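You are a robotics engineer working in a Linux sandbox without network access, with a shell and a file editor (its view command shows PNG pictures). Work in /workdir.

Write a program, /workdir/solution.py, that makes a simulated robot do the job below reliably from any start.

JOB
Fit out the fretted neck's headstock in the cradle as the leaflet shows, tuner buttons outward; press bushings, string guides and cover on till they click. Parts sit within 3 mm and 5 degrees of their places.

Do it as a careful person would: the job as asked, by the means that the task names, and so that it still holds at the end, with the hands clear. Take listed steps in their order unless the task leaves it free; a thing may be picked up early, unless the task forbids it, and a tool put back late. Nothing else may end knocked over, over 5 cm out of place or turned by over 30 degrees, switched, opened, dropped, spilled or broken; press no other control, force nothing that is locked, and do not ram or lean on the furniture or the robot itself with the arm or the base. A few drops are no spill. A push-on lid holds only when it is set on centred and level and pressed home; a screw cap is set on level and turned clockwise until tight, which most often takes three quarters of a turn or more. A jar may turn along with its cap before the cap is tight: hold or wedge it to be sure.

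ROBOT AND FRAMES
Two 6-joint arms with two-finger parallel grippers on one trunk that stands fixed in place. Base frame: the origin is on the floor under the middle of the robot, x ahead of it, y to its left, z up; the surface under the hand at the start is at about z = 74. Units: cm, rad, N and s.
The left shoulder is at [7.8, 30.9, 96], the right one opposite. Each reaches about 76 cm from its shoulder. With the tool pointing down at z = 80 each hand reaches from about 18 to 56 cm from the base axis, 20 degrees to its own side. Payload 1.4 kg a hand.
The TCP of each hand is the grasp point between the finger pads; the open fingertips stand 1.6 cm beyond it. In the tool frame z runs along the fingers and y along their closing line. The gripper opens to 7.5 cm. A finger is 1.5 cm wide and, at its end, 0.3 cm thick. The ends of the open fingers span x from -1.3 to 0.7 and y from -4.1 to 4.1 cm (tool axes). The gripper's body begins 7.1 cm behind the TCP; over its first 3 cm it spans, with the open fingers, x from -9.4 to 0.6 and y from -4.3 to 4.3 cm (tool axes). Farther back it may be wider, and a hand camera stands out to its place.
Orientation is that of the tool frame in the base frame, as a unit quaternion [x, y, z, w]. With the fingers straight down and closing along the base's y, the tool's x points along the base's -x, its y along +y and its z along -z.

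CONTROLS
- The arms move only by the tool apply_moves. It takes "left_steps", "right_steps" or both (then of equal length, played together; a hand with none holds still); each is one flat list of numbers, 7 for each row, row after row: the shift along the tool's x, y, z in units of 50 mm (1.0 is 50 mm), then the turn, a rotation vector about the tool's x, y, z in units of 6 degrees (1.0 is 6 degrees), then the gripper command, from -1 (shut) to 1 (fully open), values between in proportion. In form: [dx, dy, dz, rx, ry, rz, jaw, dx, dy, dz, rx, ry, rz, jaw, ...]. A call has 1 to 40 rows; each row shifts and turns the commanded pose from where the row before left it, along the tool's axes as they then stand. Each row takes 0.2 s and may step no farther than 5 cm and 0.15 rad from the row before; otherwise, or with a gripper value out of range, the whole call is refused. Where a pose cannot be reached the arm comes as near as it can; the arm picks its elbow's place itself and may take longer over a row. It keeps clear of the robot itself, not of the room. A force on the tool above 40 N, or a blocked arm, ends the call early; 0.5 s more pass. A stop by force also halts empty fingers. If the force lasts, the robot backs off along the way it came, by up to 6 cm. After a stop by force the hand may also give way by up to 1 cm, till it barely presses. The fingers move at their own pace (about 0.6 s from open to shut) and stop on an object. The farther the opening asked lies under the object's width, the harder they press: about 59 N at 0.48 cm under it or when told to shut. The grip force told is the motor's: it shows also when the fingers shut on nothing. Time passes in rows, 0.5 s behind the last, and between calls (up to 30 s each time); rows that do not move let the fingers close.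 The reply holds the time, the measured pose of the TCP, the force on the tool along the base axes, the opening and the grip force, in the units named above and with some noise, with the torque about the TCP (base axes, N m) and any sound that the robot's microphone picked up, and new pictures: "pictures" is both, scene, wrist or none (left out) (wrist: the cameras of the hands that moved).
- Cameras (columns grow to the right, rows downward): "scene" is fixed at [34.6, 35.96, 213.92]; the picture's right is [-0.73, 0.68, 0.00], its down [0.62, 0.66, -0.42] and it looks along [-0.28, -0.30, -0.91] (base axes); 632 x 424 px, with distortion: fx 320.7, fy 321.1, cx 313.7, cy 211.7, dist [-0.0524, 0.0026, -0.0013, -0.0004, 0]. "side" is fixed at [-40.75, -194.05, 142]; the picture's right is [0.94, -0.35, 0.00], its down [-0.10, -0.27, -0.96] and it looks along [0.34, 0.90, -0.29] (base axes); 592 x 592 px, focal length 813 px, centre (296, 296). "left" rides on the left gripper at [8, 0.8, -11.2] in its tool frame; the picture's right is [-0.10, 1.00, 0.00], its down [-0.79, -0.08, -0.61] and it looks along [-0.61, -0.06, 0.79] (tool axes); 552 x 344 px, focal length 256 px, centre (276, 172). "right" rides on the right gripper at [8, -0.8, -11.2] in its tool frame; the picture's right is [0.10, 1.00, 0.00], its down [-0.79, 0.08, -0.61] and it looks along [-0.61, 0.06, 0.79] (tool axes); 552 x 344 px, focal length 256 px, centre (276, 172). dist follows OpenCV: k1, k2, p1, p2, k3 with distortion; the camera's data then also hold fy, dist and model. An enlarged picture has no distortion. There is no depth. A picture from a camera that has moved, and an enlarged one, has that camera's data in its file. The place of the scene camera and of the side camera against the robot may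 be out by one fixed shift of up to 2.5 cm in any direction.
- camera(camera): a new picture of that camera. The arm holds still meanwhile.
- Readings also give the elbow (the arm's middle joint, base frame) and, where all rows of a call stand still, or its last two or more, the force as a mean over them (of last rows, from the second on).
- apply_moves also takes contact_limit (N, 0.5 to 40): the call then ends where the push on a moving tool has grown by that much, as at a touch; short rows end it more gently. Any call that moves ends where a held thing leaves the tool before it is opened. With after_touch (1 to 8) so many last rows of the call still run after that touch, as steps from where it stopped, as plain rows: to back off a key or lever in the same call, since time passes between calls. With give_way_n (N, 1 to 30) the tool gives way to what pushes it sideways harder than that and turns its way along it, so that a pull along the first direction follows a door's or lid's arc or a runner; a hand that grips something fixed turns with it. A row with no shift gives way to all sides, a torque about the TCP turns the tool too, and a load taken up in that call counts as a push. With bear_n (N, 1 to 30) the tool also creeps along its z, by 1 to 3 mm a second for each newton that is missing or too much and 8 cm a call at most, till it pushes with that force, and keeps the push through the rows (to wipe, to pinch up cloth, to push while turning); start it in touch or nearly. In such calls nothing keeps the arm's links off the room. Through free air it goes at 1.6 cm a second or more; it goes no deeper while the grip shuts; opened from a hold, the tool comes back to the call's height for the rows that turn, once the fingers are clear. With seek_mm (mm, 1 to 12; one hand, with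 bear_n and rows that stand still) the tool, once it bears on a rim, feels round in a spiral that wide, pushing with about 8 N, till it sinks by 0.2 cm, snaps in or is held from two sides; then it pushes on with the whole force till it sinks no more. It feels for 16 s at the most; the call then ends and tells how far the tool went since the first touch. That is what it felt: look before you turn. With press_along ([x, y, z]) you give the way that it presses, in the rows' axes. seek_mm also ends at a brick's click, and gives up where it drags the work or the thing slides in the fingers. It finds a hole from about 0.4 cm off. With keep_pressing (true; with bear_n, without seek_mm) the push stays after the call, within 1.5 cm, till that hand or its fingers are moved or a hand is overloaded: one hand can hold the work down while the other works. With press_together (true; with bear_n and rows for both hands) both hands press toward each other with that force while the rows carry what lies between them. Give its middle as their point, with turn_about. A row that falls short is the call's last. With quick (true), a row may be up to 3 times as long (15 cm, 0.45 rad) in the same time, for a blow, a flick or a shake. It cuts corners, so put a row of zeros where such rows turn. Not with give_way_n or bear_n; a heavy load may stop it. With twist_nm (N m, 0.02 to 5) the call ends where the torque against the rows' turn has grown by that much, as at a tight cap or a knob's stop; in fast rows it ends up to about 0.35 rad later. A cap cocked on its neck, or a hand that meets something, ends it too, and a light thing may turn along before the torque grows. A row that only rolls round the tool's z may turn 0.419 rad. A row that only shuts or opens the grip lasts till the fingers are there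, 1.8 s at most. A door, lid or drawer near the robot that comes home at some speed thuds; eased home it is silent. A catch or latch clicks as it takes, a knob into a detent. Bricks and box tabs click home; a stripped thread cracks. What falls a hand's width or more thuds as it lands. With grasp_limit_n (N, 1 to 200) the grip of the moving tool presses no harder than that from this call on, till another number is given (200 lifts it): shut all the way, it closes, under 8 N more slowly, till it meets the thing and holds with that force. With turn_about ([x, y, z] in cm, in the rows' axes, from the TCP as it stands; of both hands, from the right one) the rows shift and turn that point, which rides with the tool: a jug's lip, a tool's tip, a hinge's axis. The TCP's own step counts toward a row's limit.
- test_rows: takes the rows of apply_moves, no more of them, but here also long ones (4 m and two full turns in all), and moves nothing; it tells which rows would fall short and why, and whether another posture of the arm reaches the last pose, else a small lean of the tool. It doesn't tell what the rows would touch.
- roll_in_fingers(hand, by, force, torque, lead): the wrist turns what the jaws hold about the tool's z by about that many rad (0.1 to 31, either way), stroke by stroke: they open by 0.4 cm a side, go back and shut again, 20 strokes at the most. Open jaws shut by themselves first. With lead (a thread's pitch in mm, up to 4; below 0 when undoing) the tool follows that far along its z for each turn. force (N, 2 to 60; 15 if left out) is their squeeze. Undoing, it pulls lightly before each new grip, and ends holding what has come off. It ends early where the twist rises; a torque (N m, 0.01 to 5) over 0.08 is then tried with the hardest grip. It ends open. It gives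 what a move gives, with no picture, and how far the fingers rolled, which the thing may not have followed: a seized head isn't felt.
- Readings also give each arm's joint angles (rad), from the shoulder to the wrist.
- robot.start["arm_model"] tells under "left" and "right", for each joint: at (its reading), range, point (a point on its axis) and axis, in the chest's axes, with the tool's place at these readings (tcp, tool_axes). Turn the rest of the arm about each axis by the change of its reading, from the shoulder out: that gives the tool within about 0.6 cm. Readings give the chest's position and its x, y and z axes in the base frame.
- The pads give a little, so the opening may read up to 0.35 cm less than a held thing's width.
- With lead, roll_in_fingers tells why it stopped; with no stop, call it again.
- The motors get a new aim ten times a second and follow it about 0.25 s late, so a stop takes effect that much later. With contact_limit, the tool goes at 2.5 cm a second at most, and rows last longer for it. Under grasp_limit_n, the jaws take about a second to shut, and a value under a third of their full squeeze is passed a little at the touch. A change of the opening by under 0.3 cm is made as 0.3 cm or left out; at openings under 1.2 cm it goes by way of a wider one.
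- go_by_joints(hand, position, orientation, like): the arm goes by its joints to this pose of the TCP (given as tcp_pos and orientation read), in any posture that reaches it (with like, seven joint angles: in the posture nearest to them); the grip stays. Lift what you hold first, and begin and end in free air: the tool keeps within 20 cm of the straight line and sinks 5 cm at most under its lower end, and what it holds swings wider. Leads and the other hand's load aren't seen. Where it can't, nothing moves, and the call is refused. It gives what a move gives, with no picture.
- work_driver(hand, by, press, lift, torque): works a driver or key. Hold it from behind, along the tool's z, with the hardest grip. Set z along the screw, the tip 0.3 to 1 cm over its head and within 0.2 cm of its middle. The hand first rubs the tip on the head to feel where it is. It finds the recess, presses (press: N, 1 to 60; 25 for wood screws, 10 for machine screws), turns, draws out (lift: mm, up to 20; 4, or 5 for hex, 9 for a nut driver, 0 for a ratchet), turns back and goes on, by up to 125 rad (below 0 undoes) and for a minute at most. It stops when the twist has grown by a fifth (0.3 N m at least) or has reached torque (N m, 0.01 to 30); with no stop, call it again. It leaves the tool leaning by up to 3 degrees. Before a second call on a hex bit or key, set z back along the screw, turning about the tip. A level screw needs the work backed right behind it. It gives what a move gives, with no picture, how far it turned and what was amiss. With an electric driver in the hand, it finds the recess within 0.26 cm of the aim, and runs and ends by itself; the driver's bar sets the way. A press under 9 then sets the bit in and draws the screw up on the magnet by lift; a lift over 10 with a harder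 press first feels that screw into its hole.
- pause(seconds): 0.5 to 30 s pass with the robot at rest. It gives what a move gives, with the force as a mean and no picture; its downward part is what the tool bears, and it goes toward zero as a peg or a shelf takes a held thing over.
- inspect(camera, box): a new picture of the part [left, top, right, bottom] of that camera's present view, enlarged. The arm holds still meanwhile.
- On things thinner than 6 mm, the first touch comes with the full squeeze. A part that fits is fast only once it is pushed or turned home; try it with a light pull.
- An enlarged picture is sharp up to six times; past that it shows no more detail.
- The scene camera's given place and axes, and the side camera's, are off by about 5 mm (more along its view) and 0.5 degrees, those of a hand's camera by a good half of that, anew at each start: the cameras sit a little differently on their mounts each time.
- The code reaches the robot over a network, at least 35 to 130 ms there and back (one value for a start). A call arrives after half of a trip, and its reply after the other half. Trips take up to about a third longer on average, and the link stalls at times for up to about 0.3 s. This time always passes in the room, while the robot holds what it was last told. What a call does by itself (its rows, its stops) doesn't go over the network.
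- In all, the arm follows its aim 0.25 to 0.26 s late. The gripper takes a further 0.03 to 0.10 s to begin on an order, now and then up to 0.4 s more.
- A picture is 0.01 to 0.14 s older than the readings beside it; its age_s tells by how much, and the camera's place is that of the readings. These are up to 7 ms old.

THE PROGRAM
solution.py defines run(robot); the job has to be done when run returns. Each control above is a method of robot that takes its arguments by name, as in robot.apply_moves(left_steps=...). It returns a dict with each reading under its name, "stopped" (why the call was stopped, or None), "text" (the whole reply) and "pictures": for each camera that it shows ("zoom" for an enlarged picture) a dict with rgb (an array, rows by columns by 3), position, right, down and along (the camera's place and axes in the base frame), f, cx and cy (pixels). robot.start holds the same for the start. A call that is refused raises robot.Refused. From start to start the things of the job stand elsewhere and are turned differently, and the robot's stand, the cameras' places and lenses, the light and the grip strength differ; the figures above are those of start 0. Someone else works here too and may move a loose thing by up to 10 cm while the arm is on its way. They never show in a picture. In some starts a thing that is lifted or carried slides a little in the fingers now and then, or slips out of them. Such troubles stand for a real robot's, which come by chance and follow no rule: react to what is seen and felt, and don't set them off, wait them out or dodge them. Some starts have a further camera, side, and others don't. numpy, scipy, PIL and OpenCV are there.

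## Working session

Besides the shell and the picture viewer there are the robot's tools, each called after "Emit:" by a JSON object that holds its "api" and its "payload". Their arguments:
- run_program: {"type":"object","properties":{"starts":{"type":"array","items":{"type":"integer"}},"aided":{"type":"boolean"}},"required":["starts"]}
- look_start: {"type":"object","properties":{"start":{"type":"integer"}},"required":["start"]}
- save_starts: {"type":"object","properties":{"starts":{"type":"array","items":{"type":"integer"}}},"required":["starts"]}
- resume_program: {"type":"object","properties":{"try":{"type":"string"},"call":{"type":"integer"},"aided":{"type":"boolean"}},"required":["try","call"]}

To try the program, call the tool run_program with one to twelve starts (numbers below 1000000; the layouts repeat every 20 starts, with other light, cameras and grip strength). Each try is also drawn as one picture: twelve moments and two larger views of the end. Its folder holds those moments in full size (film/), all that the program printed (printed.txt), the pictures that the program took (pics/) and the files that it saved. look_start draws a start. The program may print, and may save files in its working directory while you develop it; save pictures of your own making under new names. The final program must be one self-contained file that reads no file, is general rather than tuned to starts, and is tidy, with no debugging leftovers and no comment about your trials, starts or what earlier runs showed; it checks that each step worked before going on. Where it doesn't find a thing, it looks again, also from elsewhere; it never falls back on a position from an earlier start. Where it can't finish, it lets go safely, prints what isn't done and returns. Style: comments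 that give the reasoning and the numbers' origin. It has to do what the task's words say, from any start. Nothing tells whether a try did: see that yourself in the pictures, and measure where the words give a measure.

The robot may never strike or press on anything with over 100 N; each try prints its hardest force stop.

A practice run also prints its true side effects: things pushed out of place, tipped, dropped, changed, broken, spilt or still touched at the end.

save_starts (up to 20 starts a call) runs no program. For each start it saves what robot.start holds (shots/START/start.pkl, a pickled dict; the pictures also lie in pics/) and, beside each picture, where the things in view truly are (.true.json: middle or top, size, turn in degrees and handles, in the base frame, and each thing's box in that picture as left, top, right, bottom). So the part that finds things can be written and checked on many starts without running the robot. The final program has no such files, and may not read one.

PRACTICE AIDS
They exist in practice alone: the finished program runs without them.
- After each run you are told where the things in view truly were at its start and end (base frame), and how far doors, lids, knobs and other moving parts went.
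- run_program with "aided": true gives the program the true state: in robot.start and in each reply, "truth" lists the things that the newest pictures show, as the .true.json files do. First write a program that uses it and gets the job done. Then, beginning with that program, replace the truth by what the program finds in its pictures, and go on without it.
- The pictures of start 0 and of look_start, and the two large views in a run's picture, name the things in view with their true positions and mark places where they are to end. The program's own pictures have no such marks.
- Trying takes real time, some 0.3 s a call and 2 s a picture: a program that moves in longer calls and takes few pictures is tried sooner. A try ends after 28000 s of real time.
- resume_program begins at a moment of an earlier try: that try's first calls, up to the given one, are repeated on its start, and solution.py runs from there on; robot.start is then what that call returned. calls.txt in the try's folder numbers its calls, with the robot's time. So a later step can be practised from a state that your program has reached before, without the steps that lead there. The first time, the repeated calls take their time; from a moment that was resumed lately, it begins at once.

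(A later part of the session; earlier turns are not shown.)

```bash
cd /workdir && cat src/8_plan.py
```

```text
# --------------------------------------------------------------------------------- planning

class Seat:
    """Where a part belongs: T in the frame of its base.

    travel: how far above this the part first engages.  entry: how deep it must be in to be let go.
    marks: the points of the part that have to be lined up, and within: how closely."""

    def __init__(self, kind, base, T, travel, entry, marks=((0, 0),), within=0.035, clicks=False):
        self.kind, self.base, self.T, self.travel, self.entry = kind, base, T, travel, entry
        self.marks, self.within, self.clicks = level(marks, 0), within, clicks
        self.part, self.clicked, self.presses, self.done = None, False, 0, False

    @property
    def pose(self):
        return self.base.pose @ self.T

    def miss(self, part):
        """How far the part is off: sideways, in height, in tilt and in turn."""
        T = inv(self.pose) @ part.pose
        turn = abs(np.angle(np.exp(1j * self.kind.turns * bearing(T[:, 0])))) / max(self.kind.turns, 1)
        return norm(T[:2, 3]), T[2, 3], angle(T[:3, 2], UP), turn

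    def holds(self, part):
        """The job allows 3 mm and 5 degrees; a part that is truly home is well within that."""
        sideways, height, tilt, turn = self.miss(part)
        ends = apply(inv(self.pose) @ part.pose, self.marks)[:, 2]
        return sideways < 0.22 and abs(height) < 0.17 and max(tilt, turn) < 4.5 * DEG and ends.max() < 0.17 + 0.01 * norm(self.marks)


def alike(kind, T):
    """The poses that look the same as T.  A round part that lies keeps its y axis level."""
    count = kind.turns or (24 if abs(T[2, 2]) > 0.99 else 2)
    return [T @ at(0, 0, 0, 2 * np.pi * i / count) for i in range(count)]


def closings(P, hold):
    """Headings of the tool at which the pads close level on this hold of a part at P."""
    if hold.axis is None and abs(P[2, 2]) > 0.9:
        return np.arange(24) * 15 * DEG
    axis = unit(np.cross(UP, P[:3, 2]) if hold.axis is None else P[:3, :3] @ hold.axis)
    return bearing(axis) + np.array([-90, 90] if abs(axis[2]) < 0.45 else []) * DEG


def tip_corner(R):
    """The lowest point of the fingertips, between the fingers, in the tool's frame."""
    return np.array([np.interp(R[2, 0], (-0.08, 0.08), (TIP_FRONT, TIP_BACK)), 0, TIP_Z])


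def grasp(kind, P, hold, yaw, pitch):
    """The tool's pose for this hold.  Leaning fingers take the part near their lowest corner."""
    R, point = tool_axes(yaw, pitch), apply(P, hold.point)
    if kind is NECK:                                  # the pads meet it as the hold says, however it is tilted
        axis = P[:3, :3] @ hold.axis
        R = swing(axis * [1, 1, 0], axis) @ R
    depth = min(hold.depth, point[2] - apply(P, kind.shape.corners)[:, 2].min() - 0.08)
    corner = tip_corner(R)
    x = (TIP_FRONT + TIP_BACK) / 2 + 0.3 * np.clip(pitch / (35 * DEG), -1, 1)
    return pose(R, point - R @ [x, 0, TIP_Z + (depth - R[2, 0] * (x - corner[0])) / R[2, 2]])


def canonical(kind, hold, G):
    """The tool's pose in a part's frame; a round part is spun so that the closing line is along y."""
    return G if kind.turns or hold.rough else at(0, 0, 0, np.pi / 2 - bearing(G[:, 1 if hold.axis is None else 0])) @ G


Way = collections.namedtuple('Way', 'cost part arm hold yaw pitch opening goal')


class Planner:
    """Chooses the arm, the grasp and the goal for a part, by way of the bench if it must be taken anew."""

    REGRASP = 4.0                                     # on the scale of Arm.strain, where 1 is a slightly awkward pose

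    def __init__(self, scene):
        self.scene, self.rooms = scene, {}
        self.random, self.whim = np.random.default_rng(0), 0.0

    @staticmethod
    def awkwardness(arm, poses):
        """Upright fingers are best: past 35 degrees the camera comes close to the bench and sees little."""
        lean = np.arccos(np.clip(-poses[..., 2, 2], -1, 1))
        cost = arm.strain(poses) + 1.8 * lean ** 2 + 25 * np.maximum(lean - 36 * DEG, 0) + 8 * abs(poses[..., 2, 1])
        return np.where(lean < 56 * DEG, cost, np.inf)

    def crowding(self, arm, T, width, part, P=None):
        """A cost for little room round the fingers; the part counts only if it lies at P."""
        key = (arm.side, round(width, 2), P is None, T.round(2).tobytes())
        if key not in self.rooms:
            room = self.scene.room(arm, T, width, skip=[part], limit=0.45, planning=True)
            for shape, F in arm.fingers(T, width) if P is not None else []:
                room = gap(shape, F, part.shape, P, room)
            self.rooms[key] = 8 * (0.45 - room) if room > 0.02 else np.inf
        return self.rooms[key]

    def grasps(self, kind, P, holds=None):
        """All (hold, yaw, pitch) for a part at P, the tool's poses, and these in the part's frame."""
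        choices = [(hold, yaw, pitch * DEG) for hold in holds or kind.holds for yaw in closings(P, hold) for pitch in range(-40, 46, 5)]
        tools = np.array([grasp(kind, P, *choice) for choice in choices]).reshape(-1, 4, 4)
        relative = np.array([canonical(kind, choice[0], inv(P) @ T) for choice, T in zip(choices, tools)]).reshape(-1, 4, 4)
        return choices, tools, relative

    def cheapest(self, part, P, goals, extra=0.0, holds=None):
        """The best clear way from P to one of the goal poses (where the part is let go), or None."""
        choices, tools, relative = self.grasps(part.kind, P, holds)
        if not choices:
            return None
        ends, holding = np.array(goals) @ relative[:, None], np.array([choice[0].cost for choice in choices])
        holding += self.whim * self.random.random(len(choices))
        costs = np.array([(self.awkwardness(arm, tools) + holding)[:, None] + self.awkwardness(arm, ends) + extra
                          for arm in self.scene.arms])
        best, found = Way(np.inf, *[None] * 7), 0
        for a, i, j in zip(*np.unravel_index(np.argsort(costs, axis=None), costs.shape)):
            if costs[a, i, j] >= best.cost or found > 30:
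                break
            arm, hold = self.scene.arms[a], choices[i][0]
            cost, opening = min((self.crowding(arm, tools[i], hold.width + play, part, P), hold.width + play) for play in (1.0, 0.5))
            if cost < np.inf:
                cost += costs[a, i, j] + self.crowding(arm, ends[i, j], hold.width + 0.6, part) / 2
                found += cost < np.inf
                if cost < best.cost:
                    best = Way(cost, part, arm, *choices[i], opening, j)
        return best if best.cost < np.inf else None

    def free_places(self, part):
        """A few points on the open bench that both arms reach, far from everything else."""
        scene = self.scene
        grid = np.mgrid[BENCH_X[0]:BENCH_X[1] - 5:1.5, BOARD_HALF + 4:BENCH_Y[1] - 5:1.5].reshape(2, -1).T
        points = apply(scene.cradle.T, level(grid, 0))
        points = points[np.max([norm(points[:, :2] - arm.foot[:2], axis=1) for arm in scene.arms], 0) < 62]
        room = np.full(len(points), 7.0)
        for thing in scene.things:
            if thing is not part:
                local = apply(inv(thing.pose), points + UP)
                room = np.min([room] + [solid.distance(local) for solid in thing.shape.solids], 0)
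        score = room - 0.08 * np.max([norm(points[:, :2] - arm.foot[:2], axis=1) for arm in scene.arms], 0)
        score[room < part.shape.radius + 1] = -np.inf
        places = []
        while len(places) < 4 and score.max() > -np.inf:
            places.append(points[score.argmax()])
            score[norm(points - places[-1], axis=1) < 7] = -np.inf
        return places

    def stopovers(self, part):
        """Poses on the open bench (rests x spots) that the part can be laid down in."""
        if part is self.scene.neck:
            return self.scene.berth[None, None]
        spots = np.array([at(*place, yaw * DEG) for place in self.free_places(part) for yaw in range(0, 360, 20)])
        if not len(spots):
            raise Setback('no room on the bench')
        return spots @ np.array(part.kind.rests)[:, None]

    def seat_goals(self, seats):
        """(seat, pose in its base's frame) for all that a part may take, and the poses at which it can be let go."""
        goals = [(seat, T) for seat in seats for T in alike(seat.kind, seat.T)]
        return goals, [raised(seat.base.pose @ T, seat.travel - seat.entry) for seat, T in goals]

    def plan(self, parts, seats):
        """The next move as a Way whose goal is (seat, pose), or (None, pose) for a stop on the bench."""
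        self.rooms = {}
        goals, poses = self.seat_goals(seats)
        direct = min(filter(None, (self.cheapest(part, part.pose, poses) for part in parts)), key=lambda way: way.cost, default=None)
        ways = [direct._replace(goal=goals[direct.goal])] if direct else []
        if parts[0].kind.rests and not (direct and direct.cost < self.REGRASP + 4):
            ways += filter(None, (self.detour(part, poses) for part in parts))
            ways = ways or list(filter(None, map(self.clearing, parts)))
        if not ways:
            raise Setback(f'no grasp for a {parts[0].kind.name}')
        return min(ways, key=lambda way: way.cost)

    def detour(self, part, finals):
        """The best way to a pose on the bench from which the part can then go to its seat."""
        kind, stops, onward = part.kind, self.stopovers(part), []
        for rank, poses in enumerate(stops):
            choices, tools, relative = self.grasps(kind, poses[0])
            tools = (poses @ inv(poses[0]))[:, None] @ tools
            costs = [self.awkwardness(arm, tools) + self.awkwardness(arm, np.array(finals) @ relative[:, None]).min(1)
                     + [choice[0].cost for choice in choices] for arm in self.scene.arms]
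            # A stop with no way on is still a step toward one that has.
            onward += list(np.minimum(np.min(costs, axis=(0, 2)), 20) + 0.2 * rank)
        stops, onward = stops.reshape(-1, 4, 4), np.array(onward)
        goals = np.concatenate([stops] if kind.turns == 1 else [stops, stops @ at(0, 0, 0, np.pi)])
        for _ in range(6):
            way = self.cheapest(part, part.pose, goals, self.REGRASP + np.resize(onward, len(goals)))
            if way is None:
                return None
            i = way.goal % len(stops)
            further = self.cheapest(part, stops[i], finals)
            actual = min(further.cost if further else np.inf, 20)
            surprise, onward[i] = actual - onward[i], actual
            if surprise < 4:
                break
        return way._replace(cost=way.cost + surprise, goal=(None, goals[way.goal]))

    def clearing(self, part):
        """A way to take a part that lies against something however the fingers fit, and lay it in the open as it is."""
        P, corners, holds = part.pose, apply(part.pose, part.shape.corners), []
        for yaw in np.arange(0, 180, 12) * DEG:
            axis, across = rot(yaw * UP)[:, :2].T
            extent = (corners - part.place) @ axis
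            for shift in (-0.35, 0, 0.35):
                point = part.place + (extent.min() + extent.max()) / 2 * axis + shift * across
                holds.append(Hold(apply(inv(P), point), axis @ P[:3, :3], np.ptp(extent), 0.4, 2 * abs(shift), rough=True))
        goals = [at(*place, turn * DEG) @ part.kind.set_down(P[:3, :3]) for place in self.free_places(part) for turn in (-45, 0, 45)]
        way = self.cheapest(part, P, goals, holds=holds) if goals else None
        return way and way._replace(goal=(None, goals[way.goal]))

    def placing(self, arm, poses):
        """Which of these poses the part in the hand is best let go at."""
        self.rooms = {}
        tools = np.array(poses) @ inv(arm.held.T)
        costs = self.awkwardness(arm, tools)
        for i in np.argsort(costs)[:40]:
            costs[i] += self.crowding(arm, tools[i], arm.width + 0.6, arm.held) / 2 - 100
        if costs.min() > 0:
            raise Setback(f'the {arm.held.kind.name} cannot be set down as it is held')
        return costs.argmin()

    def pressing(self, part, point, opening, favourite):
        """An arm and the tool's axes for bearing down with the fingertips on this point."""
        self.rooms = {}
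        axes = [tool_axes(yaw * DEG, pitch * DEG) for yaw in range(-120, 121, 10) for pitch in range(5, 46, 5)]
        tools = np.array([pose(R, point - R @ tip_corner(R)) for R in axes])
        best = (np.inf,)
        for arm in self.scene.arms:
            costs = self.awkwardness(arm, tools) + self.whim * self.random.random(len(tools))
            costs += 0.5 * np.array([norm(unrot(R.T @ arm.tool[:3, :3])) for R in axes]) if arm is favourite else 2.5
            for i in np.argsort(costs)[:25]:
                if costs[i] < best[0]:
                    best = min(best, (costs[i] + self.crowding(arm, raised(tools[i], 0.2), opening, part), arm.side, i))
        if best[0] == np.inf:
            raise Setback(f'no way to press on the {part.kind.name}')
        return self.scene.arms[best[1] == 'right'], axes[best[2]]
```

```bash
cd /workdir && cat src/9a_hands.py src/9b_job.py
```

```text
# --------------------------------------------------------------------------------- handling

def slip(part, shift, turn):
    """Covariance for a held part that has slid between the pads, which keep it from moving across them."""
    hold = part.hold
    spin = scatter(np.eye(4), hold.point, np.r_[0, 0, 0, turn * hold.rounded])
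    turn = turn * min(1, 5 / part.shape.radius)
    return scatter(part.T, hold.point, [shift, shift / 5, shift, turn / 3, turn, turn / 3]) + spin


def withdrawn(T, part, width, spare):
    """The tool drawn up from T till both fingertips are that far above the part; the fingers stay in their planes."""
    lowest = apply(T, tip_corner(T))[2] - abs(T[2, 1]) * width / 2
    way = UP - T[2, 1] * T[:3, 1]
    return pose(T[:3, :3], T[:3, 3] + way / way[2] * (apply(part.pose, part.shape.corners)[:, 2].max() + spare - lowest))


class Hands:
    """Takes parts up, sets them down, and fits and presses them under the eyes of both cameras."""

    def __init__(self, scene, survey, planner):
        self.scene, self.survey, self.planner = scene, survey, planner

    # --- taking and leaving

    def pick(self, way):
        scene, arm, part, hold = self.scene, way.arm, way.part, way.hold

        def target():
            yaws = closings(part.pose, hold)
            if not len(yaws):
                raise Setback(f'the {part.kind.name} lies otherwise than it seemed')
            return grasp(part.kind, part.pose, hold, yaws[np.cos(yaws - way.yaw).argmax()], way.pitch)
        arm.grip(way.opening)
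        scene.travel(arm, withdrawn(target(), part, way.opening, 3))
        self.survey.confirm(arm, part, closely=True)
        arm.move(withdrawn(target(), part, way.opening, 0.4), within=0.2)
        self.survey.confirm(arm, part)
        arm.move(target(), free=False)
        for _ in range(3):
            self.survey.confirm(arm, part)
            pads = apply(inv(target()) @ part.pose, [hold.point])
            miss = (apply(target(), pads) - apply(arm.tool, pads))[0]
            if abs(miss[2]) < 0.07 and norm(miss[:2]) < 0.13:
                break
            if norm(miss) > 0.8:
                raise Setback(f'the fingers are stopped short of the {part.kind.name}', part.place)
            arm.creep(lambda: arm.correction(target(), pads), pads, 0.08)
        if part is scene.neck and part.pose[2, 3] < BENCH_Z + 0.3:
            scene.berth = part.pose
        arm.grip(0)
        if not (0.1 if hold.rough else hold.width - 0.55) < arm.width < hold.width + 0.35:
            arm.grip(way.opening)
            raise Setback(f'the fingers missed the {part.kind.name}', part.place)
        # The pads have centred the part and squared it up.
        T = inv(arm.tool) @ part.pose
        axis, onto = (T[:3, 2], [1, 0, 1]) if hold.axis is None else (T[:3, :3] @ hold.axis, [0, 1, 0])
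        R = swing(axis, axis * onto) @ T[:3, :3]
        T = inv(canonical(part.kind, hold, inv(pose(R, apply(T, hold.point) * [1, 0, 1] - R @ hold.point))))
        part.hold, arm.held = hold, part
        part.put(T, np.zeros((6, 6)), arm)
        part.loosen(slip(part, 0.15, 5 * DEG))
        arm.move(raised(arm.tool, 1.5), pace=0.5, free=False)
        if not hold.rough:
            self.check_held(arm)

    def check_held(self, arm, view=None):
        """Measures how the part sits in the fingers, allowing for it to have slid there."""
        scene, part = self.scene, arm.held
        if view is None and part is scene.neck:
            view = scene.watching(scene.other(arm), apply(part.pose, UP), 10)
        view = view or scene.picture(arm, part.place, part.shape.radius + 1)
        for shift, turn in ((0.015, 0.4 * DEG), (0.15, 5 * DEG), (0.4, 15 * DEG)):
            part.loosen(slip(part, shift, turn))
            if scene.measure(view, part) is not False:
                return
        raise Setback(f'the {part.kind.name} is not in the fingers as it was', part.place)

    def let_go(self, arm, base=None):
        """Opens the fingers just enough, and lifts them clear of the part."""
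        part, arm.held = arm.held, None
        T = inv(base.pose) @ part.pose if base else part.pose
        part.put(T, doubt(T, np.zeros(3), 0.1, 0.15, *[4 * DEG / max(part.shape.radius, 2)] * 2), base)
        arm.grip(arm.width + 0.8)
        arm.move(withdrawn(arm.tool, part, arm.width, 1.5), pace=0.7, free=False)

    def put_down(self, arm, P):
        """Sets the held part on the bench at P."""
        part = arm.held
        self.scene.travel(arm, raised(P, 2.0) @ inv(part.T), within=0.3)
        with contextlib.suppress(Setback):            # however it sits in the fingers, it has to be set down
            self.check_held(arm)
        arm.move(raised(P, 0.35) @ inv(part.T), pace=0.5, within=0.2)
        arm.push(arm.toward(raised(arm.tool, P[2, 3] - part.pose[2, 3] - 0.25)), 0.5, apply(part.T, part.kind.balance))
        P = pose(P[:3, :3], np.r_[part.pose[:2, 3], P[2, 3]])
        self.let_go(arm)
        part.put(P, doubt(P, part.kind.balance, 0.3, 0.04, 2 * DEG, 5 * DEG))

    def abandon(self, arm):
        """Lets go of a part that can't be laid down well: over the open bench if possible, as low as it will go."""
        scene, part = self.scene, arm.held
        for place in self.planner.free_places(part):
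            if scene.reach(arm, at(*place - part.place + 5 * UP) @ arm.tool):
                break
        drop = next(h for h in np.arange(0, 60, 0.2) if scene.room(arm, raised(arm.tool, -h), arm.width) < 0.3)
        arm.move(raised(arm.tool, -drop), pace=0.4, free=False)
        self.let_go(arm)

    # --- fitting

    def watch(self, worker, T, marks, anew=False):
        """Brings the other hand's camera to where it sees these points from a second side, with the worker's tool at T."""
        scene, point = self.scene, marks.mean(0)
        arm = scene.other(worker)
        poses, costs = scene.viewpoints(arm, point, (25, 30, 36, 43), range(-25, 66, 10))
        poses, costs = np.concatenate([poses, [arm.tool]]), np.r_[0.5 * costs + 1, 0 if scene.in_sight(arm, point) else np.inf]
        eyes = (poses @ arm.lens)[:, :3, 3]
        distance = norm(point - eyes, axis=1)
        rays = (point - eyes) / distance[:, None]
        parallax = np.arccos(abs(rays @ unit(point - worker.camera[:3, 3])))
        costs += 6 * np.maximum(60 * DEG - parallax, 0) + 3 * abs(np.arccos(-rays[:, 2]) - 55 * DEG) + 0.08 * distance
        costs += 4 * anew * (rays @ rays[-1] > np.cos(20 * DEG))
        screens = worker.fingers(T) + [(HAND_BODY, T), (ROOM, scene.cradle.T)]
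        screens += [(t.shape, t.pose) for t in scene.parts if t is not worker.held and 1 < norm((t.place - point)[:2]) < 9]
        for mark in marks:
            hidden = np.zeros(len(eyes), bool)
            for shape, T in screens:
                local, eye = apply(inv(T), eyes), apply(inv(T), mark)
                for solid in shape.solids:
                    hidden |= solid.hides(local, eye, -0.05)
            costs += 6 * hidden / len(marks)
        scene.go_best([(arm, poses, costs)], make_way=False)

    def view_seat(self, arm, worker, seat, part):
        """A picture of a part and its seat, in which the base and the parts already on it have been measured."""
        scene = self.scene
        middle, radius = (apply(seat.pose, seat.travel * UP) + apply(part.pose, UP)) / 2, max(2.6, part.shape.radius + 0.5)
        if part is scene.neck:
            middle, radius = (part.place, 12) if arm is worker else (middle, 6.5)
        view = scene.picture(arm, middle, radius)
        if scene.measure(view, seat.base) is False:
            arm.arrive(arm.q, jolt=1.0)
            scene.measure(view, seat.base)
        for other in scene.parts:
            if other is not part and other.holder and norm((other.place - middle)[:2]) < radius - 1:
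                scene.measure(view, other)
        return view

    def observe(self, worker, seat):
        """Both cameras measure the held part against its seat."""
        scene, part = self.scene, worker.held
        part.loosen(slip(part, 0.04, 2 * DEG))
        for arm in (worker, scene.other(worker)):
            view = self.view_seat(arm, worker, seat, part)
            if arm is worker or part is scene.neck:
                self.check_held(worker, view)
            else:
                scene.measure(view, part)

    def aim(self, arm, target, marks, within, look):
        """Lines the tool up so that the shoulder alone, turning on, takes it to target().

        The joints stick and slip by millimetres; with one joint moving, that can't put the tool off sideways."""
        def wanted():
            change = arm.correction(target(), marks())
            slope = -arm.motion(marks())[:, 2, 1].mean()
            change[1] -= np.clip(change[1], 0.1 / slope, 0.7 / slope)
            return change
        for attempt in range(5):
            look()
            if not arm.creep(wanted, marks(), within * (1 + 0.25 * attempt)):
                return

    def insert(self, arm, seat, goal):
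        """Brings the held part into its seat and lets it go; goal is its pose on the seat's base."""
        scene, part = self.scene, arm.held
        marks = lambda: apply(part.T, seat.marks)
        above = lambda height: raised(seat.base.pose @ goal, height) @ inv(part.T)
        height, home = lambda: seat.miss(part)[1], seat.travel - seat.entry
        look = lambda: self.observe(arm, seat)

        def push(change, force, wiggle):              # at the pads, since the neck would tip between them
            arm.push(change, force, apply(part.T, part.hold.point), wiggle)
            look()
        corners = part.shape.corners
        foot = min(norm(corners[corners[:, 2] < 0.3, :2], axis=1).max(), 1.5)
        clicks, ledge = arm.clicks, seat.travel       # the height at which the part is next likely to catch
        scene.travel(arm, above(ledge + 1.3), within=0.4)
        for attempt in range(6):
            if attempt in (0, 2, 4) and ledge == seat.travel:
                sights = lathe(*[(foot, z) for z in (0.1, 0.35, 0.6)], sides=4)
                self.watch(arm, above(ledge + 0.2), apply(above(ledge + 0.2) @ part.T, sights), anew=attempt > 0)
                look()
            arm.move(above(ledge + 0.35), pace=0.5, within=0.2, free=ledge == seat.travel)
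            self.aim(arm, lambda: above(ledge - 0.03), marks, seat.within, look)
            for wiggle in (0, 0.008, 0.016):
                if height() > ledge - 0.15:
                    push(arm.correction(above(ledge - 0.3), marks()) * [0, 1, 0, 0, 0, 0], 2.0, wiggle)
            wiggle, passed = 0.0, height() <= ledge - 0.15
            while passed and height() > home + 0.06 and wiggle < 0.02:
                before = height()
                push(arm.toward(above(max(before - 0.9, -0.1))), 4.0, wiggle)
                wiggle += 0.008 * (height() > before - 0.1)
            if height() < min(home + 0.25, seat.travel - 0.15):
                break
            ledge = height() if passed else ledge
            arm.move(raised(arm.tool, 0.7 if ledge == seat.travel else 0.3), pace=0.5, free=False)
        else:
            raise Setback(f'the {part.kind.name} did not go in')
        for _ in range(4 * (part.kind is NUT)):       # its slot is open at the ends, so that nothing centres it
            if arm.creep(lambda: arm.correction(above(height()), marks()) * [0, 0, 0, 1, 1, 1], marks(), 0.07):
                look()
        seat.part, seat.clicked, seat.presses = part, arm.clicks > clicks, 0
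        self.let_go(arm, seat.base)

    def press(self, seat, favourite):
        """Bears down on a part that stands in its seat, harder and harder, till it clicks.  Returns the arm."""
        scene, part = self.scene, seat.part
        top = part.shape.corners[:, 2].max() * UP
        opening = 2 * POST_RADIUS + 0.25 if part.kind is BUSHING else 0.3          # astride the post
        arm, R = self.planner.pressing(part, apply(seat.pose, top), opening, favourite)
        corner, clicks = tip_corner(R), arm.clicks
        above = lambda height: pose(R, apply(part.pose, top) + height * UP - R @ corner)
        post = max(seat.travel - seat.miss(part)[1] - top[2], 0.0)
        arm.grip(opening)
        scene.travel(arm, above(post + 1.2), within=0.4)
        self.watch(arm, above(post + 0.2), apply(part.pose, ring(0.6, top[2] - 0.3, sides=8)))

        def look():
            scene.measure(scene.picture(arm, apply(arm.tool, corner), 2.6), Fingers(arm))
            scene.measure(self.view_seat(arm, arm, seat, part), part)
        for eye in scene.arms:
            scene.measure(self.view_seat(eye, arm, seat, part), part)
        arm.move(above(post + 0.35), pace=0.5, within=0.2)
        self.aim(arm, lambda: above(post), lambda: [corner], 0.06, look)
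        arm.push(arm.correction(above(post - 0.2), [corner]) * [0, 1, 0, 0, 0, 0], 1.0, corner)
        arm.push(arm.toward(raised(arm.tool, apply(part.pose, top)[2] - apply(arm.tool, corner)[2] - 0.3)), 2.0, corner)
        with contextlib.suppress(Halt):               # at some 30 N the robot counts the arm as blocked
            for force in (14, 20, 25, 30, 35):
                if arm.clicks == clicks:
                    arm.bear(force, corner)
        arm.relax()
        seat.clicked, seat.presses = arm.clicks > clicks, seat.presses + 1
        arm.move(raised(arm.tool, 3), pace=0.7, free=False)
        return arm


# ---------------------------------------------------------------------------------- the job

class Job:
    """The leaflet's steps, in its order."""

    MOVES, PATIENCE = 250, 40                         # in all, and with no gain; a smooth job takes some 40

    def __init__(self, robot):
        self.scene = Scene(robot)
        self.survey, self.planner = Survey(self.scene), Planner(self.scene)
        self.hands = Hands(self.scene, self.survey, self.planner)
        self.seats, self.worker = [], self.scene.arms[0]

    def prepare(self):
        scene, survey = self.scene, self.survey
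        survey.find_fixtures()
        survey.calibrate()
        survey.search(lambda: False)
        cradle, neck = scene.cradle, scene.neck
        pocket, posts = PLATE_TOP - BOARD_TOP, BOARD_TOP + POST_TOP - NECK_SEAT
        corners = oblong(span(0, TUNER_HALF), span(0, TUNER_HALF), 0)[:, :2]
        # A machine head's button points along its y, so that the far row is turned by half a turn.
        self.seats = [Seat(TUNER, cradle, at(x, y, BOARD_TOP, np.pi * (y < 0)), pocket, pocket, corners, 0.05) for x, y in POSTS]
        self.seats.append(Seat(NECK, cradle, at(0, 0, NECK_SEAT), posts, posts - 0.05, POSTS + [(SADDLE_FRONT, 0)], 0.07))
        self.seats += [Seat(BUSHING, neck, at(x, y, HEAD_TOP - SLEEVE_TOP), posts - HEAD_TOP + SLEEVE_TOP, 1.0, clicks=True)
                       for x, y in POSTS]
        self.seats += [Seat(GUIDE, neck, at(GUIDE_X, y, HEAD_TOP - PIN_TOP), PIN_TOP, 0.45, clicks=True) for y in span(0, GUIDE_Y)]
        self.seats.append(Seat(COVER, neck, at(RECESS_X, 0, HEAD_TOP - TAB_TOP), TAB_TOP, 0.3,
                               [(x, 0) for x in span(0, TAB_HALF_X)], clicks=True))
        slot = FRETBOARD_TOP - SLOT_FLOOR
        self.seats.append(Seat(NUT, neck, at(SLOT_X, 0, SLOT_FLOOR), slot, slot, [(0, y) for y in span(0, NUT_HALF_Y)]))

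    def loose(self, kind):
        return [thing for thing in self.scene.things if thing.kind is kind and thing.holder is None]

    def work(self):
        """Goes on with the first step that is not done, and looks each step over before the next."""
        step, trouble, idle = None, None, 0
        for _ in range(self.MOVES):
            left = [seat for seat in self.seats if not seat.done]
            kind = left[0].kind if left else None
            try:
                if trouble:
                    self.recover(getattr(trouble, 'place', None), kind)
                elif not self.seats:
                    self.prepare()
                elif step and step is not kind:
                    self.review(step)
                    step = None
                elif left:
                    step = kind
                    self.advance(kind, [seat for seat in left if seat.kind is kind])
                else:
                    return
                trouble = None
            except (Setback, Halt, self.scene.robot.Refused) as setback:
                print('Setback:', setback)
                trouble = setback
            idle = 0 if sum(not seat.done for seat in self.seats) < len(left) else idle + 1
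            if idle > self.PATIENCE:
                return
            self.planner.whim = np.clip(idle / 2 - 1.5, 0, 8)         # what has failed is tried in other ways

    def advance(self, kind, seats):
        """One move: presses a part that waits for it, or brings a part to its seat or a step nearer."""
        hands, planner = self.hands, self.planner
        for seat in seats:
            if seat.part:
                self.worker = hands.press(seat, self.worker)
                return self.check(seat)
        if not self.survey.search(lambda: self.loose(kind)):
            raise Setback(f'no {kind.name} is to be seen')
        way = planner.plan(self.loose(kind), seats)
        arm = self.worker = way.arm
        hands.pick(way)
        seat, goal = way.goal
        if seat is None:
            return hands.put_down(arm, goal)
        goals, poses = planner.seat_goals(seats)
        seat, goal = goals[planner.placing(arm, poses)]
        hands.insert(arm, seat, goal)
        self.check(seat)

    def check(self, seat):
        """Looks with both cameras, from where they are, at a part that has just been left in its seat."""
        self.judge(seat, [self.hands.view_seat(arm, self.worker, seat, seat.part) for arm in self.scene.arms])
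        if not seat.part:
            raise Setback(f'the {seat.kind.name} is not in its seat', seat.pose[:3, 3])

    def judge(self, seat, views):
        """Decides whether a seat is done, holds a part that waits to be pressed, or is empty."""
        scene = self.scene
        part = seat.part or scene.add(seat.kind, seat.pose, np.zeros((6, 6)))
        seen = self.survey.sound(seat, part, views) > 1.3 * seat.kind.support
        sideways, height, tilt, _ = seat.miss(part)
        # A click proves a push fit.  If none was heard, a part that five hard pushes leave flush counts as home.
        seat.done = seat.clicked or seen and seat.holds(part) and (not seat.clicks or seat.presses >= 5)
        waits = seen and seat.clicks and seat.presses < 6 and sideways < 0.25 and height < seat.travel - 0.1 and tilt < 15 * DEG
        seat.part = part if seat.done or waits else None
        if seat.part is None:
            if seen:
                part.put(part.pose, doubt(part.pose, np.zeros(3), 0.3, 0.1, *[4 * DEG / max(part.shape.radius, 2)] * 2))
            else:
                scene.lose(part)

    def review(self, kind):
        """Looks afresh, from two sides, at the seats of one kind that no click has proved."""
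        scene = self.scene
        seats = [seat for seat in self.seats if seat.kind is kind and not seat.clicked and (seat.part or kind is not NECK)]
        if not seats:
            return
        eyes, middle = [], apply(seats[0].base.pose, np.mean([seat.T[:3, 3] for seat in seats], 0) + UP)
        heel = apply(scene.neck.pose, [SADDLE_FRONT - 2, 0, 1.5]), 50, 0
        # A picture counts only while its arm stays put, so each arm takes one, when both are in place.
        for arm, (point, slope, heading) in zip(scene.arms, [(middle, 40, -50), heel if kind is NECK else (middle, 40, 50)]):
            with contextlib.suppress(Setback):
                eyes.append((scene.face(point, [arm], 28, slope * DEG, heading * DEG, make_way=not eyes), point))
        if not eyes:
            raise Setback(f'no place to look at the {kind.name} from')
        views = [scene.picture(arm, point, 7.5) for arm, point in eyes]
        for view in views:
            scene.measure(view, seats[0].base)
        for seat in seats:
            # A loose part that lies over a seat would pass for one that is in it.
            if seat.part or all(norm((part.pose - seat.pose)[:2, 3]) > 1 for part in self.loose(kind)):
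                self.judge(seat, views)

    def free_hands(self):
        """Lifts the hands off the work and sets down what they hold.  Returns the place of a part that fell, if any."""
        scene, place = self.scene, None
        for arm in scene.arms:
            arm.relax()
            part = arm.held
            if part and arm.width < 0.1:
                place, arm.held = part.place, None
                scene.lose(part)
            if arm.tool[2, 3] < BENCH_Z + 9:
                arm.move(raised(arm.tool, 3), pace=0.5, free=False)
            if arm.held:
                try:
                    stops = self.planner.stopovers(part).reshape(-1, 4, 4)
                    self.hands.put_down(arm, stops[self.planner.placing(arm, stops)])
                except Setback:
                    if part is scene.neck:
                        raise
                    self.hands.abandon(arm)
                    place = part.place
        return place

    def recover(self, place, kind):
        """Frees the hands and brings what is known up to date: the large things, the seats, the place where something was amiss."""
        scene, places = self.scene, [place, self.free_hands()]
        if not self.seats:
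            return
        for thing in self.loose(NECK) + self.loose(BLOCK):
            self.survey.follow_up(thing)
        for step in {kind, TUNER if kind is NECK and scene.neck.pose[2, 3] < BENCH_Z + 1 else kind}:
            self.review(step)
        for place in places:
            if place is not None:
                self.survey.scan(scene.look_at(np.r_[place[:2], BENCH_Z + 1], 12, scene.arms, 34, 20 * DEG))

    def leave(self):
        """Lets go of everything, swings both arms away, and says what is not done."""
        failures = Setback, Halt, self.scene.robot.Refused
        with contextlib.suppress(*failures):
            self.free_hands()
        for arm in self.scene.arms:
            with contextlib.suppress(*failures):
                if arm.held:
                    self.hands.abandon(arm)
        for arm in self.scene.arms:
            with contextlib.suppress(*failures):
                self.scene.park(arm)
        left = collections.Counter(seat.kind.name for seat in self.seats if not seat.done)
        if not self.seats:
            print('Not done: the cradle and the neck were not found.')
        elif left:
            print('Not done:', ', '.join(f'{count} x {name}' for name, count in left.items()))
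        else:
            print('All parts are fitted.')


def run(robot):
    job = Job(robot)
    job.work()
    job.leave()
```

```bash
cd /workdir && cat src/6_evidence.py src/7_survey.py
```

```text
# ----------------------------------------------------------------------------- finding things

def on_level(view, pixels, height):
    """Where the rays through these pixels meet a level plane."""
    camera = view.arm.camera
    rays = np.c_[(np.reshape(pixels, (-1, 2)) - view.centre) / view.f, np.ones(np.size(pixels) // 2)] @ camera[:3, :3].T
    points = camera[:3, 3] + rays * (height - camera[2, 3]) / np.minimum(rays[:, 2:], -0.05)
    return points.reshape(np.shape(pixels)[:-1] + (3,))


class Evidence:
    """What a picture shows of loose parts: the edges and colours that nothing known explains."""

    def __init__(self, scene, view, sought=None):
        self.scene, self.view, self.back = scene, view, inv(view.arm.camera)
        self.screens = scene.screens(view, sought)
        self.scale = view.f / norm(on_level(view, view.size / 2, BENCH_Z) - view.arm.camera[:3, 3])
        self.cell = int(np.clip(self.scale / 10, 2, 6))
        self.ground, lines = self.grounds()
        margin = np.ones((1 + 2 * int(1.5 + 0.06 * self.scale),) * 2, np.uint8)
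        self.free = cv2.erode(((self.ground > 0) & (lines == 0)).astype(np.uint8), margin).astype(np.float32)
        self.colours = self.finishes()

    def grounds(self):
        """Labels for the open tops (1 beyond the bench, 2 bench, 3 and up the large things), and the edges known on them."""
        view = self.view
        ground, lines = np.ones(view.tensor.shape[:2], np.uint8), np.zeros(view.tensor.shape[:2], np.uint8)
        view.fill(ground, apply(self.back @ self.scene.cradle.T, oblong(BENCH_X, BENCH_Y, 0)), 2)
        tops = {CRADLE.shape: [oblong((BOARD_END - BOARD_LENGTH, BOARD_END), span(0, BOARD_HALF), BOARD_TOP),
                               oblong((PLATE_BACK, PLATE_FRONT), span(0, PLATE_HALF), PLATE_TOP)],
                BLOCK.shape: [oblong(span(0, BLOCK_HALF_X), span(0, BLOCK_HALF_Y), BLOCK_TOP)],
                NECK.shape: [level(HEAD_OUTLINE, HEAD_TOP)]}
        holes = {CRADLE.shape: [oblong(span(x, POCKET_HALF), span(y, POCKET_HALF), PLATE_TOP) for x, y in POSTS],
                 NECK.shape: [ring(HOLE_RADIUS, HEAD_TOP, x, y) for x, y in POSTS]
                 + [oblong(span(RECESS_X, RECESS_HALF_X), span(0, RECESS_HALF_Y), HEAD_TOP)]}
        label = 3
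        for shape, T, _ in self.screens:
            for solid in shape.solids:
                view.fill(ground, apply(T, solid.corners), 0)
            for top in tops.get(shape, []):
                view.fill(ground, apply(T, top), label)
                label += 1
            for hole in holes.get(shape, []):
                view.fill(ground, apply(T, hole), 0)
            if shape in tops:
                x, y = view.project(apply(T, view.edges(shape, T, step=2)[0])).round().astype(int).T
                lines[y, x] = 1
                for solid in shape.solids:
                    if solid.finish:
                        view.fill(lines, apply(T, solid.corners), 1)
        return ground, lines

    def finishes(self):
        """For each finish, how much a pixel speaks for it rather than for the top beneath (-0.5 to 1)."""
        view = self.view
        red, green, blue = cv2.split(cv2.GaussianBlur(view.rgb, (0, 0), 1))
        total = red + green + blue + 30
        tint = cv2.merge([(red - blue) / total, (green - red) / total, np.log(total)])
        usual, sigma = np.zeros_like(tint), 2 * self.scale / 8
        small, labels = view.shrink(tint, 8), cv2.resize(self.ground, tuple(view.size // 8), interpolation=cv2.INTER_NEAREST)
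        for label in np.unique(labels[labels > 0]):
            mean = np.median(small[labels == label], axis=0)
            for _ in range(2):                        # a local mean that leaves out what differs
                weight = (labels == label) * np.exp(-(((small - mean) / [0.05, 0.03, 0.4]) ** 2).sum(2)).astype(np.float32) + 1e-6
                mean = cv2.GaussianBlur(small * weight[..., None], (0, 0), sigma) / cv2.GaussianBlur(weight, (0, 0), sigma)[..., None]
            usual[self.ground == label] = cv2.resize(mean, tuple(view.size))[self.ground == label]
        yellow, greenish, light = cv2.split(tint - usual)
        # Shadows only darken, and by less than half.
        odd = (yellow / 0.07) ** 2 + (greenish / 0.04) ** 2 + (np.maximum(light, 0) / 0.3) ** 2 + (np.maximum(-light - 0.5, 0) / 0.3) ** 2
        odd = odd / (1 + odd)
        gold = np.clip(np.minimum(yellow - 0.05, tint[..., 0] - 0.17) / 0.1, 0, 1)
        pale = np.clip(light / 0.4 + 0.7, 0, 1)
        maps = np.array([0.7 * odd + 0.8 * gold - 0.5, 1.3 * odd * pale - gold - 0.45, 1.1 * odd - gold - 0.3])
        return maps * (self.ground > 0)

    def spots(self):
        """Places with unexplained edges in more than one direction, the plainest first."""
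        view = self.view
        energy = view.tensor[..., 0] + view.tensor[..., 2]
        free = self.free * (self.ground > 1)
        weight = free * energy / (energy + (2 * view.soft) ** 2) ** 2
        xx, xy, yy = cv2.split(cv2.GaussianBlur(view.tensor * weight[..., None], (0, 0), 0.45 * self.scale))
        corner = (xx + yy) / 2 - np.hypot((xx - yy) / 2, xy)
        corner += 0.08 * cv2.GaussianBlur(np.maximum(self.colours.max(0), 0) * free, (0, 0), 0.45 * self.scale)
        top = cv2.dilate(corner, np.ones((int(2 * self.scale) | 1,) * 2, np.uint8))
        y, x = np.nonzero((corner == top) & (top > 0.03))
        return [self.lift(np.array([x[i], y[i]]), 0.8) for i in np.argsort(-top[y, x])]

    def lift(self, pixel, height):
        """The point on a pixel's ray at this height over whatever lies beneath it."""
        for z in np.arange(5, -0.05, -0.05):
            point = on_level(self.view, pixel, BENCH_Z + z + height)
            if self.scene.floor(point) >= BENCH_Z + z - 0.025:
                break
        return point

    def guesses(self, point, kinds):
        """Ways in which a part may lie so that it covers this point, likeliest first."""
        view, cell, found = self.view, self.cell, []
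        edge_maps = view.edge_maps(cell) * view.shrink(self.free, cell)
        colour_maps = np.array([view.shrink(layer, cell) for layer in self.colours])
        floor = self.scene.floor(point)
        for kind in kinds:
            cells = int(0.8 * kind.shape.radius * self.scale / cell) + 2
            for rank, rest in enumerate(kind.rests):
                turns = kind.turns if abs(rest[2, 2]) > 0.99 else 1
                count = int(np.ceil((8 + 8 * kind.shape.radius) / turns)) if turns else 1
                for yaw in np.arange(count) * 2 * np.pi / count / max(turns, 1):
                    T = self.back @ at(point[0], point[1], floor, yaw) @ rest
                    points, normals = view.edges(kind.shape, T, step=1.5 * cell)
                    if len(points) >= 12:
                        pixels, layers = view.surface(kind.shape, T, 2 * cell)
                        score = view.votes(edge_maps, normals, view.project(apply(T, points)), cells, cell) - 0.2 * len(points)
                        score += 0.5 * view.votes(colour_maps, layers, pixels, cells, cell) - (rank > 0)
                        found.append((score.max(), kind, rank, yaw, view.project(apply(T, kind.balance)) + peak(score, cell)))
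        return sorted(found, key=lambda entry: -entry[0])

    def worth(self, fit):
        """How much a fitted part explains, in cm of outline."""
        view = self.view
        pixels, layers = view.surface(fit.shape, fit.T, 2)
        x, y = np.clip(pixels.round().astype(int), 0, view.size - 1).T
        colour = 2.5 * self.colours[layers, y, x].sum() * (2 / self.scale) ** 2
        x, y = fit.pixels.round().astype(int).T
        return colour + ((fit.match - 0.4) * (0.3 + 0.7 * self.free[y, x])).sum() * 4 / self.scale

    def trial(self, kind, T, level=True):
        """(worth, kind, pose, fit, level) for a part that lies about at T: flat on its top, or propped up on something."""
        height, tilt = (0.15, 3 * DEG) if level else (0.3, 10 * DEG)
        fit = Fit(self.view, kind.shape, self.back @ T, doubt(T, kind.balance, 0.1, height, tilt, 8 * DEG), self.screens)
        worth = self.worth(fit) - 0.03 * fit.surprise ** 2 if fit.count else -np.inf
        return worth, kind, T, fit, level

    def identify(self, point, kinds=PARTS):
        """The trial of the part that best explains the picture at this point; or None."""
        found, tried, guesses = [], [], self.guesses(point, kinds)
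        for score, kind, rank, yaw, pixel in guesses:
            if tried.count(kind) < 4 and score > 0.4 * guesses[0][0]:
                tried.append(kind)
                rest = kind.rests[rank]
                height = apply(rest, kind.balance)[2]
                # On the very edge of a top, the ray may just miss the top that bears the part.
                places = [self.lift(pixel + self.scale * np.array(shift), height) for shift in ((0, 0), (0.3, 0), (-0.3, 0), (0, 0.3), (0, -0.3))]
                for floor in {round(self.scene.floor(place), 2) for place in places}:
                    place = on_level(self.view, pixel, floor + height)
                    worth, *trial = self.trial(kind, at(*place[:2], floor, yaw) @ rest)
                    found.append((worth - 0.3 * (rank > 0) - 0.3 * (abs(floor - self.scene.floor(place)) > 0.1), *trial))
        if not found:
            return None
        best = max(found, key=lambda entry: entry[0])
        _, kind, T, _, _ = best
        if kind is NUT:                               # its grooves match one step off, too
            best = max([best] + [self.trial(kind, T @ at(0, y, 0)) for y in span(0, GROOVE_STEP)], key=lambda entry: entry[0])
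        propped = self.trial(kind, best[2], level=False)
        return propped if propped[0] > 1.1 * best[0] + 0.5 else best


def lying(T, sideways, turn):
    """Covariance of a large thing that lies flat on the bench."""
    return doubt(T, np.zeros(3), sideways, 0.03, 0.05 * DEG, turn)


class Survey:
    """Finds the cradle, the neck and the small parts, and finds them again when they have moved."""

    # A third to a half of what a true part of each kind explains at the least.
    LEAST_WORTH = {TUNER: 7.0, BUSHING: 2.5, GUIDE: 0.3, COVER: 4.5, NUT: 4.5}

    def __init__(self, scene):
        self.scene, self.rounds = scene, 0
        self.outlooks = collections.deque([(35, 22), (25, 0), (45, 30), (15, 15), (45, 10), (25, 35)])   # degrees inward and up

    # --- large things

    def locate(self, view, kind, middle, reach, yaws, height=BENCH_Z):
        """The fit of a large thing, sought by the edges round its origin in a square of the bench; or None."""
        back, found = inv(view.arm.camera), []
        screens = [screen for screen in self.scene.screens(view) if screen[0] is not kind.shape]
        steps = np.linspace(-reach, reach, 2 + int(reach / 3))
        for place in np.stack(np.meshgrid(steps, steps), -1).reshape(-1, 2) + middle[:2]:
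            for yaw in yaws:
                T = back @ at(*place, height, yaw)
                origin = view.project(T[:3, 3])
                if not view.inside(origin):
                    continue
                points, normals = view.edges(kind.shape, T, screens)
                near = norm(points, axis=1) < 12
                if near.sum() > 40:
                    cells = int(4 * view.f / T[2, 3] / 2)
                    score = view.votes(view.edge_maps(2), normals[near], view.project(apply(T, points[near])), cells, 2)
                    found.append((score.max() / np.sqrt(near.sum()), at(*on_level(view, origin + peak(score, 2), height), yaw)))
        best = (0.55, None)
        for _, P in sorted(found, key=lambda entry: -entry[0])[:5]:
            fit = Fit(view, kind.shape, back @ P, doubt(P, np.zeros(3), 0.6, 0.8, 3 * DEG, 3 * DEG), screens)
            whole = view.inside(view.project(apply(fit.T, ring(5, 1.5, sides=8)))).all()
            if fit.count > 80 and whole and fit.core > 0.5 and fit.support > best[0]:
                best = (fit.support, fit)
        return best[1]

    def enter(self, view, kind, fit, thing=None):
        """Takes a large thing into the filter: flat on the bench, unless it is found again clearly otherwise."""
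        T = view.arm.camera @ fit.T
        if thing and (T[2, 3] > BENCH_Z + 0.8 or angle(T[:3, 2], UP) > 3 * DEG):
            thing.put(T, doubt(T, np.zeros(3), 5, 3, 10 * DEG, 10 * DEG))
        else:
            T = at(*on_level(view, view.project(fit.T[:3, 3]), BENCH_Z), bearing(T[:, 0]))
            thing = thing or Thing(self.scene.belief, kind, T, np.zeros((6, 6)))
            thing.put(T, lying(T, 5, 10 * DEG))
        self.scene.accept(view, thing, fit)
        return thing

    def find_fixtures(self):
        """Looks from high above, close to the shoulders, where nothing stands in the way."""
        scene = self.scene
        scene.forget()
        for arm in scene.arms:
            scene.travel(arm, raised(scene.ready(arm), 3), within=2)
            for opening in (arm.OPEN, 1.2):
                arm.grip(opening)
                scene.measure(scene.picture(arm, arm.tool[:3, 3], 2.5 + opening / 2.5), Fingers(arm))
        for _ in range(len(self.outlooks)):
            inward, pitch = self.outlooks[0]
            self.outlooks.rotate(-1)
            for arm in scene.arms[::-1]:
                heading = -inward * DEG * np.sign(arm.foot[1])
                place = np.r_[arm.foot[:2], 101] + 24 * np.array([np.cos(heading), np.sin(heading), 0])
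                scene.travel(arm, pose(tool_axes(heading, pitch * DEG), place), within=2)
                view = scene.picture(arm, apply(arm.camera, 30 * UP), 30)
                for thing in scene.things:
                    scene.measure(view, thing)
                # Both lie across the bench before the robot, the neck on the near side.
                if not scene.cradle and (fit := self.locate(view, CRADLE, (50, 2), 18, np.array([84, 90, 96]) * DEG)):
                    scene.cradle = self.enter(view, CRADLE, fit)
                if not scene.neck and (fit := self.locate(view, NECK, (36, -7), 20, np.arange(78, 103, 6) * DEG)):
                    scene.neck = self.enter(view, NECK, fit)
            if scene.cradle and scene.neck:
                return
        raise Setback('the cradle and the neck were not both found')

    def seek(self, kind, T, thing=None):
        """Looks from several sides for a large thing that lies within some 10 cm of this pose; or None."""
        scene, yaws = self.scene, bearing(T[:, 0]) + np.arange(-24, 25, 6) * DEG
        for heading, slope in ((None, 25), (-50 * DEG, 35), (50 * DEG, 35)):
            view = scene.look_at(T[:3, 3], 18, scene.free_arms, 38, slope * DEG, heading)
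            for other in (scene.cradle, scene.neck):
                if other is not thing and other.holder not in scene.arms:
                    scene.measure(view, other)
            for height in (0, 3, 6) if kind is NECK else [0]:           # on the bench, in the cradle, on the posts
                if fit := self.locate(view, kind, T[:3, 3], 11, yaws, BENCH_Z + height):
                    return self.enter(view, kind, fit, thing)
        return None

    def follow_up(self, thing):
        """Makes sure that a large loose thing is where it was, or else finds it again."""
        scene = self.scene
        view = scene.look_at(thing.pose[:3, 3], 11, scene.free_arms, 32, 25 * DEG)
        scene.measure(view, scene.cradle)
        fit = scene.fit(view, thing)
        if fit.support > 0.6 and fit.core > 0.5 and fit.surprise < 5:
            scene.accept(view, thing, fit)
        elif self.seek(thing.kind, thing.pose, thing):
            for turn in (-50 * DEG, 50 * DEG):
                view = scene.look_at(thing.pose[:3, 3], 11, scene.free_arms, 32, 45 * DEG, turn)
                for other in (scene.cradle, thing):
                    scene.measure(view, other)

    def calibrate(self):
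        """Each arm looks at the large things in several postures, which shows its errors."""
        scene, proofs = self.scene, 0
        for arm in scene.arms[::-1]:
            scene.park(scene.other(arm))
            for thing, slope, turn in ((scene.cradle, 35, 0), (scene.neck, 10, 0), (scene.neck, 50, 50),
                                       (scene.cradle, 50, -50), (scene.cradle, 45, 50)):
                point = thing.T[:3, 3] + UP
                with contextlib.suppress(Setback):
                    view = scene.look_at(point, 9, [arm], 30, slope * DEG, bearing(point - arm.foot) + turn * DEG)
                    for other in scene.things:
                        scene.measure(view, other)
                    proofs += thing is scene.cradle and scene.fit(view, thing).core > 0.5
            if not proofs:
                raise Setback('the cradle is not where it seemed')
        scene.block = self.seek(BLOCK, scene.cradle.T @ at(BLOCK_X, BLOCK_Y, 0), scene.block)

    # --- small parts

    def take_in(self, view, point):
        """The part that a close picture shows at this point, entered in the filter; or None."""
        scene = self.scene
        for thing in scene.things:
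            if norm(thing.place - point) < thing.shape.radius + 6:
                scene.measure(view, thing)
        found = Evidence(scene, view).identify(point)
        if not found:
            return None
        worth, kind, T, fit, level = found
        if worth < self.LEAST_WORTH[kind] or fit.support < 1.45 * kind.support or scene.shown(view, kind.shape, T) < 0.55:
            return None
        part = scene.add(kind, T, doubt(T, kind.balance, 2, *((0.04, 1.5 * DEG) if level else (0.3, 12 * DEG)), 30 * DEG))
        scene.accept(view, part, fit)
        return part

    def confirm(self, arm, part, closely=False):
        """Measures a part between the fingers that are about to take it, and makes sure that it is still there."""
        scene, point = self.scene, part.place
        if part is scene.neck:                        # its sides look the same all along: the other hand checks the headstock
            views = [scene.watching(scene.other(arm), apply(part.pose, UP), 9), scene.picture(arm, point, 8)]
        else:
            views = [scene.picture(arm, point, 4.5 if closely else max(2.6, part.shape.radius + 0.5))]
        if closely:
            part.loosen(doubt(part.T, part.kind.balance, 0.15, 0.02, 0.3 * DEG, 2 * DEG / part.shape.radius))
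        for view in views:
            for thing in [Fingers(view.arm)] + scene.things:
                if thing is not part and norm(apply(thing.pose, thing.shape.middle) - point) < thing.shape.radius + 6:
                    scene.measure(view, thing)
            there = scene.measure(view, part)
            if closely and part is not scene.neck:
                evidence = Evidence(scene, view, part)
                other = evidence.identify(point)
                there = there and not (other and other[0] > 1.15 * evidence.trial(part.kind, part.pose)[0] + 1)
            if not there:
                scene.lose(part)
                raise Setback(f'the {part.kind.name} is not where it was', point)

    def sound(self, seat, part, views):
        """Tries a part at each height in its seat, and where it was last seen.  Takes the best fit and returns its support."""
        scene, left = self.scene, inv(seat.base.pose) @ part.pose
        rests = [raised(seat.T, height) for height in np.linspace(0, seat.travel, 2 + int(seat.travel / 0.3))]
        tries = [(T, 0.06, 1.5 * DEG, 0) for T in rests] + [(left, 0.1, 2 * DEG, 0), (left, 0.25, 10 * DEG, 0.06)]
        best = (-np.inf,)
        for T, sideways, tilt, handicap in tries[:1] if seat.clicked else tries:
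            covariance = doubt(T, np.zeros(3), sideways, 0.12, *np.array([tilt, max(tilt, 3 * DEG)]) * min(1, 10 / part.shape.radius))
            part.put(T, covariance, seat.base)
            fits = [scene.fit(view, part) for view in views]
            support = sum(fit.support * fit.count for fit in fits) / max(sum(fit.count for fit in fits), 30)
            if support - handicap > best[0]:
                best = (support - handicap, T, covariance)
        part.put(*best[1:], seat.base)
        if best[0] > part.kind.support:
            for view in views:
                scene.measure(view, part)
        return best[0]

    def scan(self, view):
        """Forgets the loose parts that a picture does not bear out, and looks closely at all that it leaves unexplained."""
        scene = self.scene
        for thing in scene.things:
            loose = thing in scene.parts and thing.holder is None
            if scene.measure(view, thing) is False and loose and scene.shown(view, thing.shape, thing.pose, thing) > 0.7:
                scene.lose(thing)
        tried = []
        while len(tried) < 14:
            spots = [p for p in Evidence(scene, view).spots() if sum(norm(p - q) < 1.2 for q in tried) < 2]
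            if not spots:
                return
            tried.append(spots[0])
            if not self.take_in(scene.picture(view.arm, spots[0], 4.5), spots[0]):
                tried.append(spots[0])

    def tiles(self):
        """Middles of patches that cover the open part of the bench, in a winding order."""
        xs, ys = np.linspace(BENCH_X[1] - 7, -15, 5), np.linspace(BENCH_Y[0] + 6, BENCH_Y[1] - 5, 3)
        grid = [(x, y, 0) for i, x in enumerate(xs) for y in ys[::(-1) ** i] if x > -8 or y > 0]
        return apply(self.scene.cradle.T, grid)

    def search(self, done):
        """Scans patch after patch until done() holds; each round looks from another side."""
        scene = self.scene
        heading, slope = [(None, 22), (70 * DEG, 35), (-70 * DEG, 35), (None, 5)][self.rounds % 4]
        for point in self.tiles():
            if done():
                return True
            with contextlib.suppress(Setback):
                self.scan(scene.look_at(point, 8, scene.free_arms, 34, slope * DEG, heading))
        self.rounds += 1
        return done()
```

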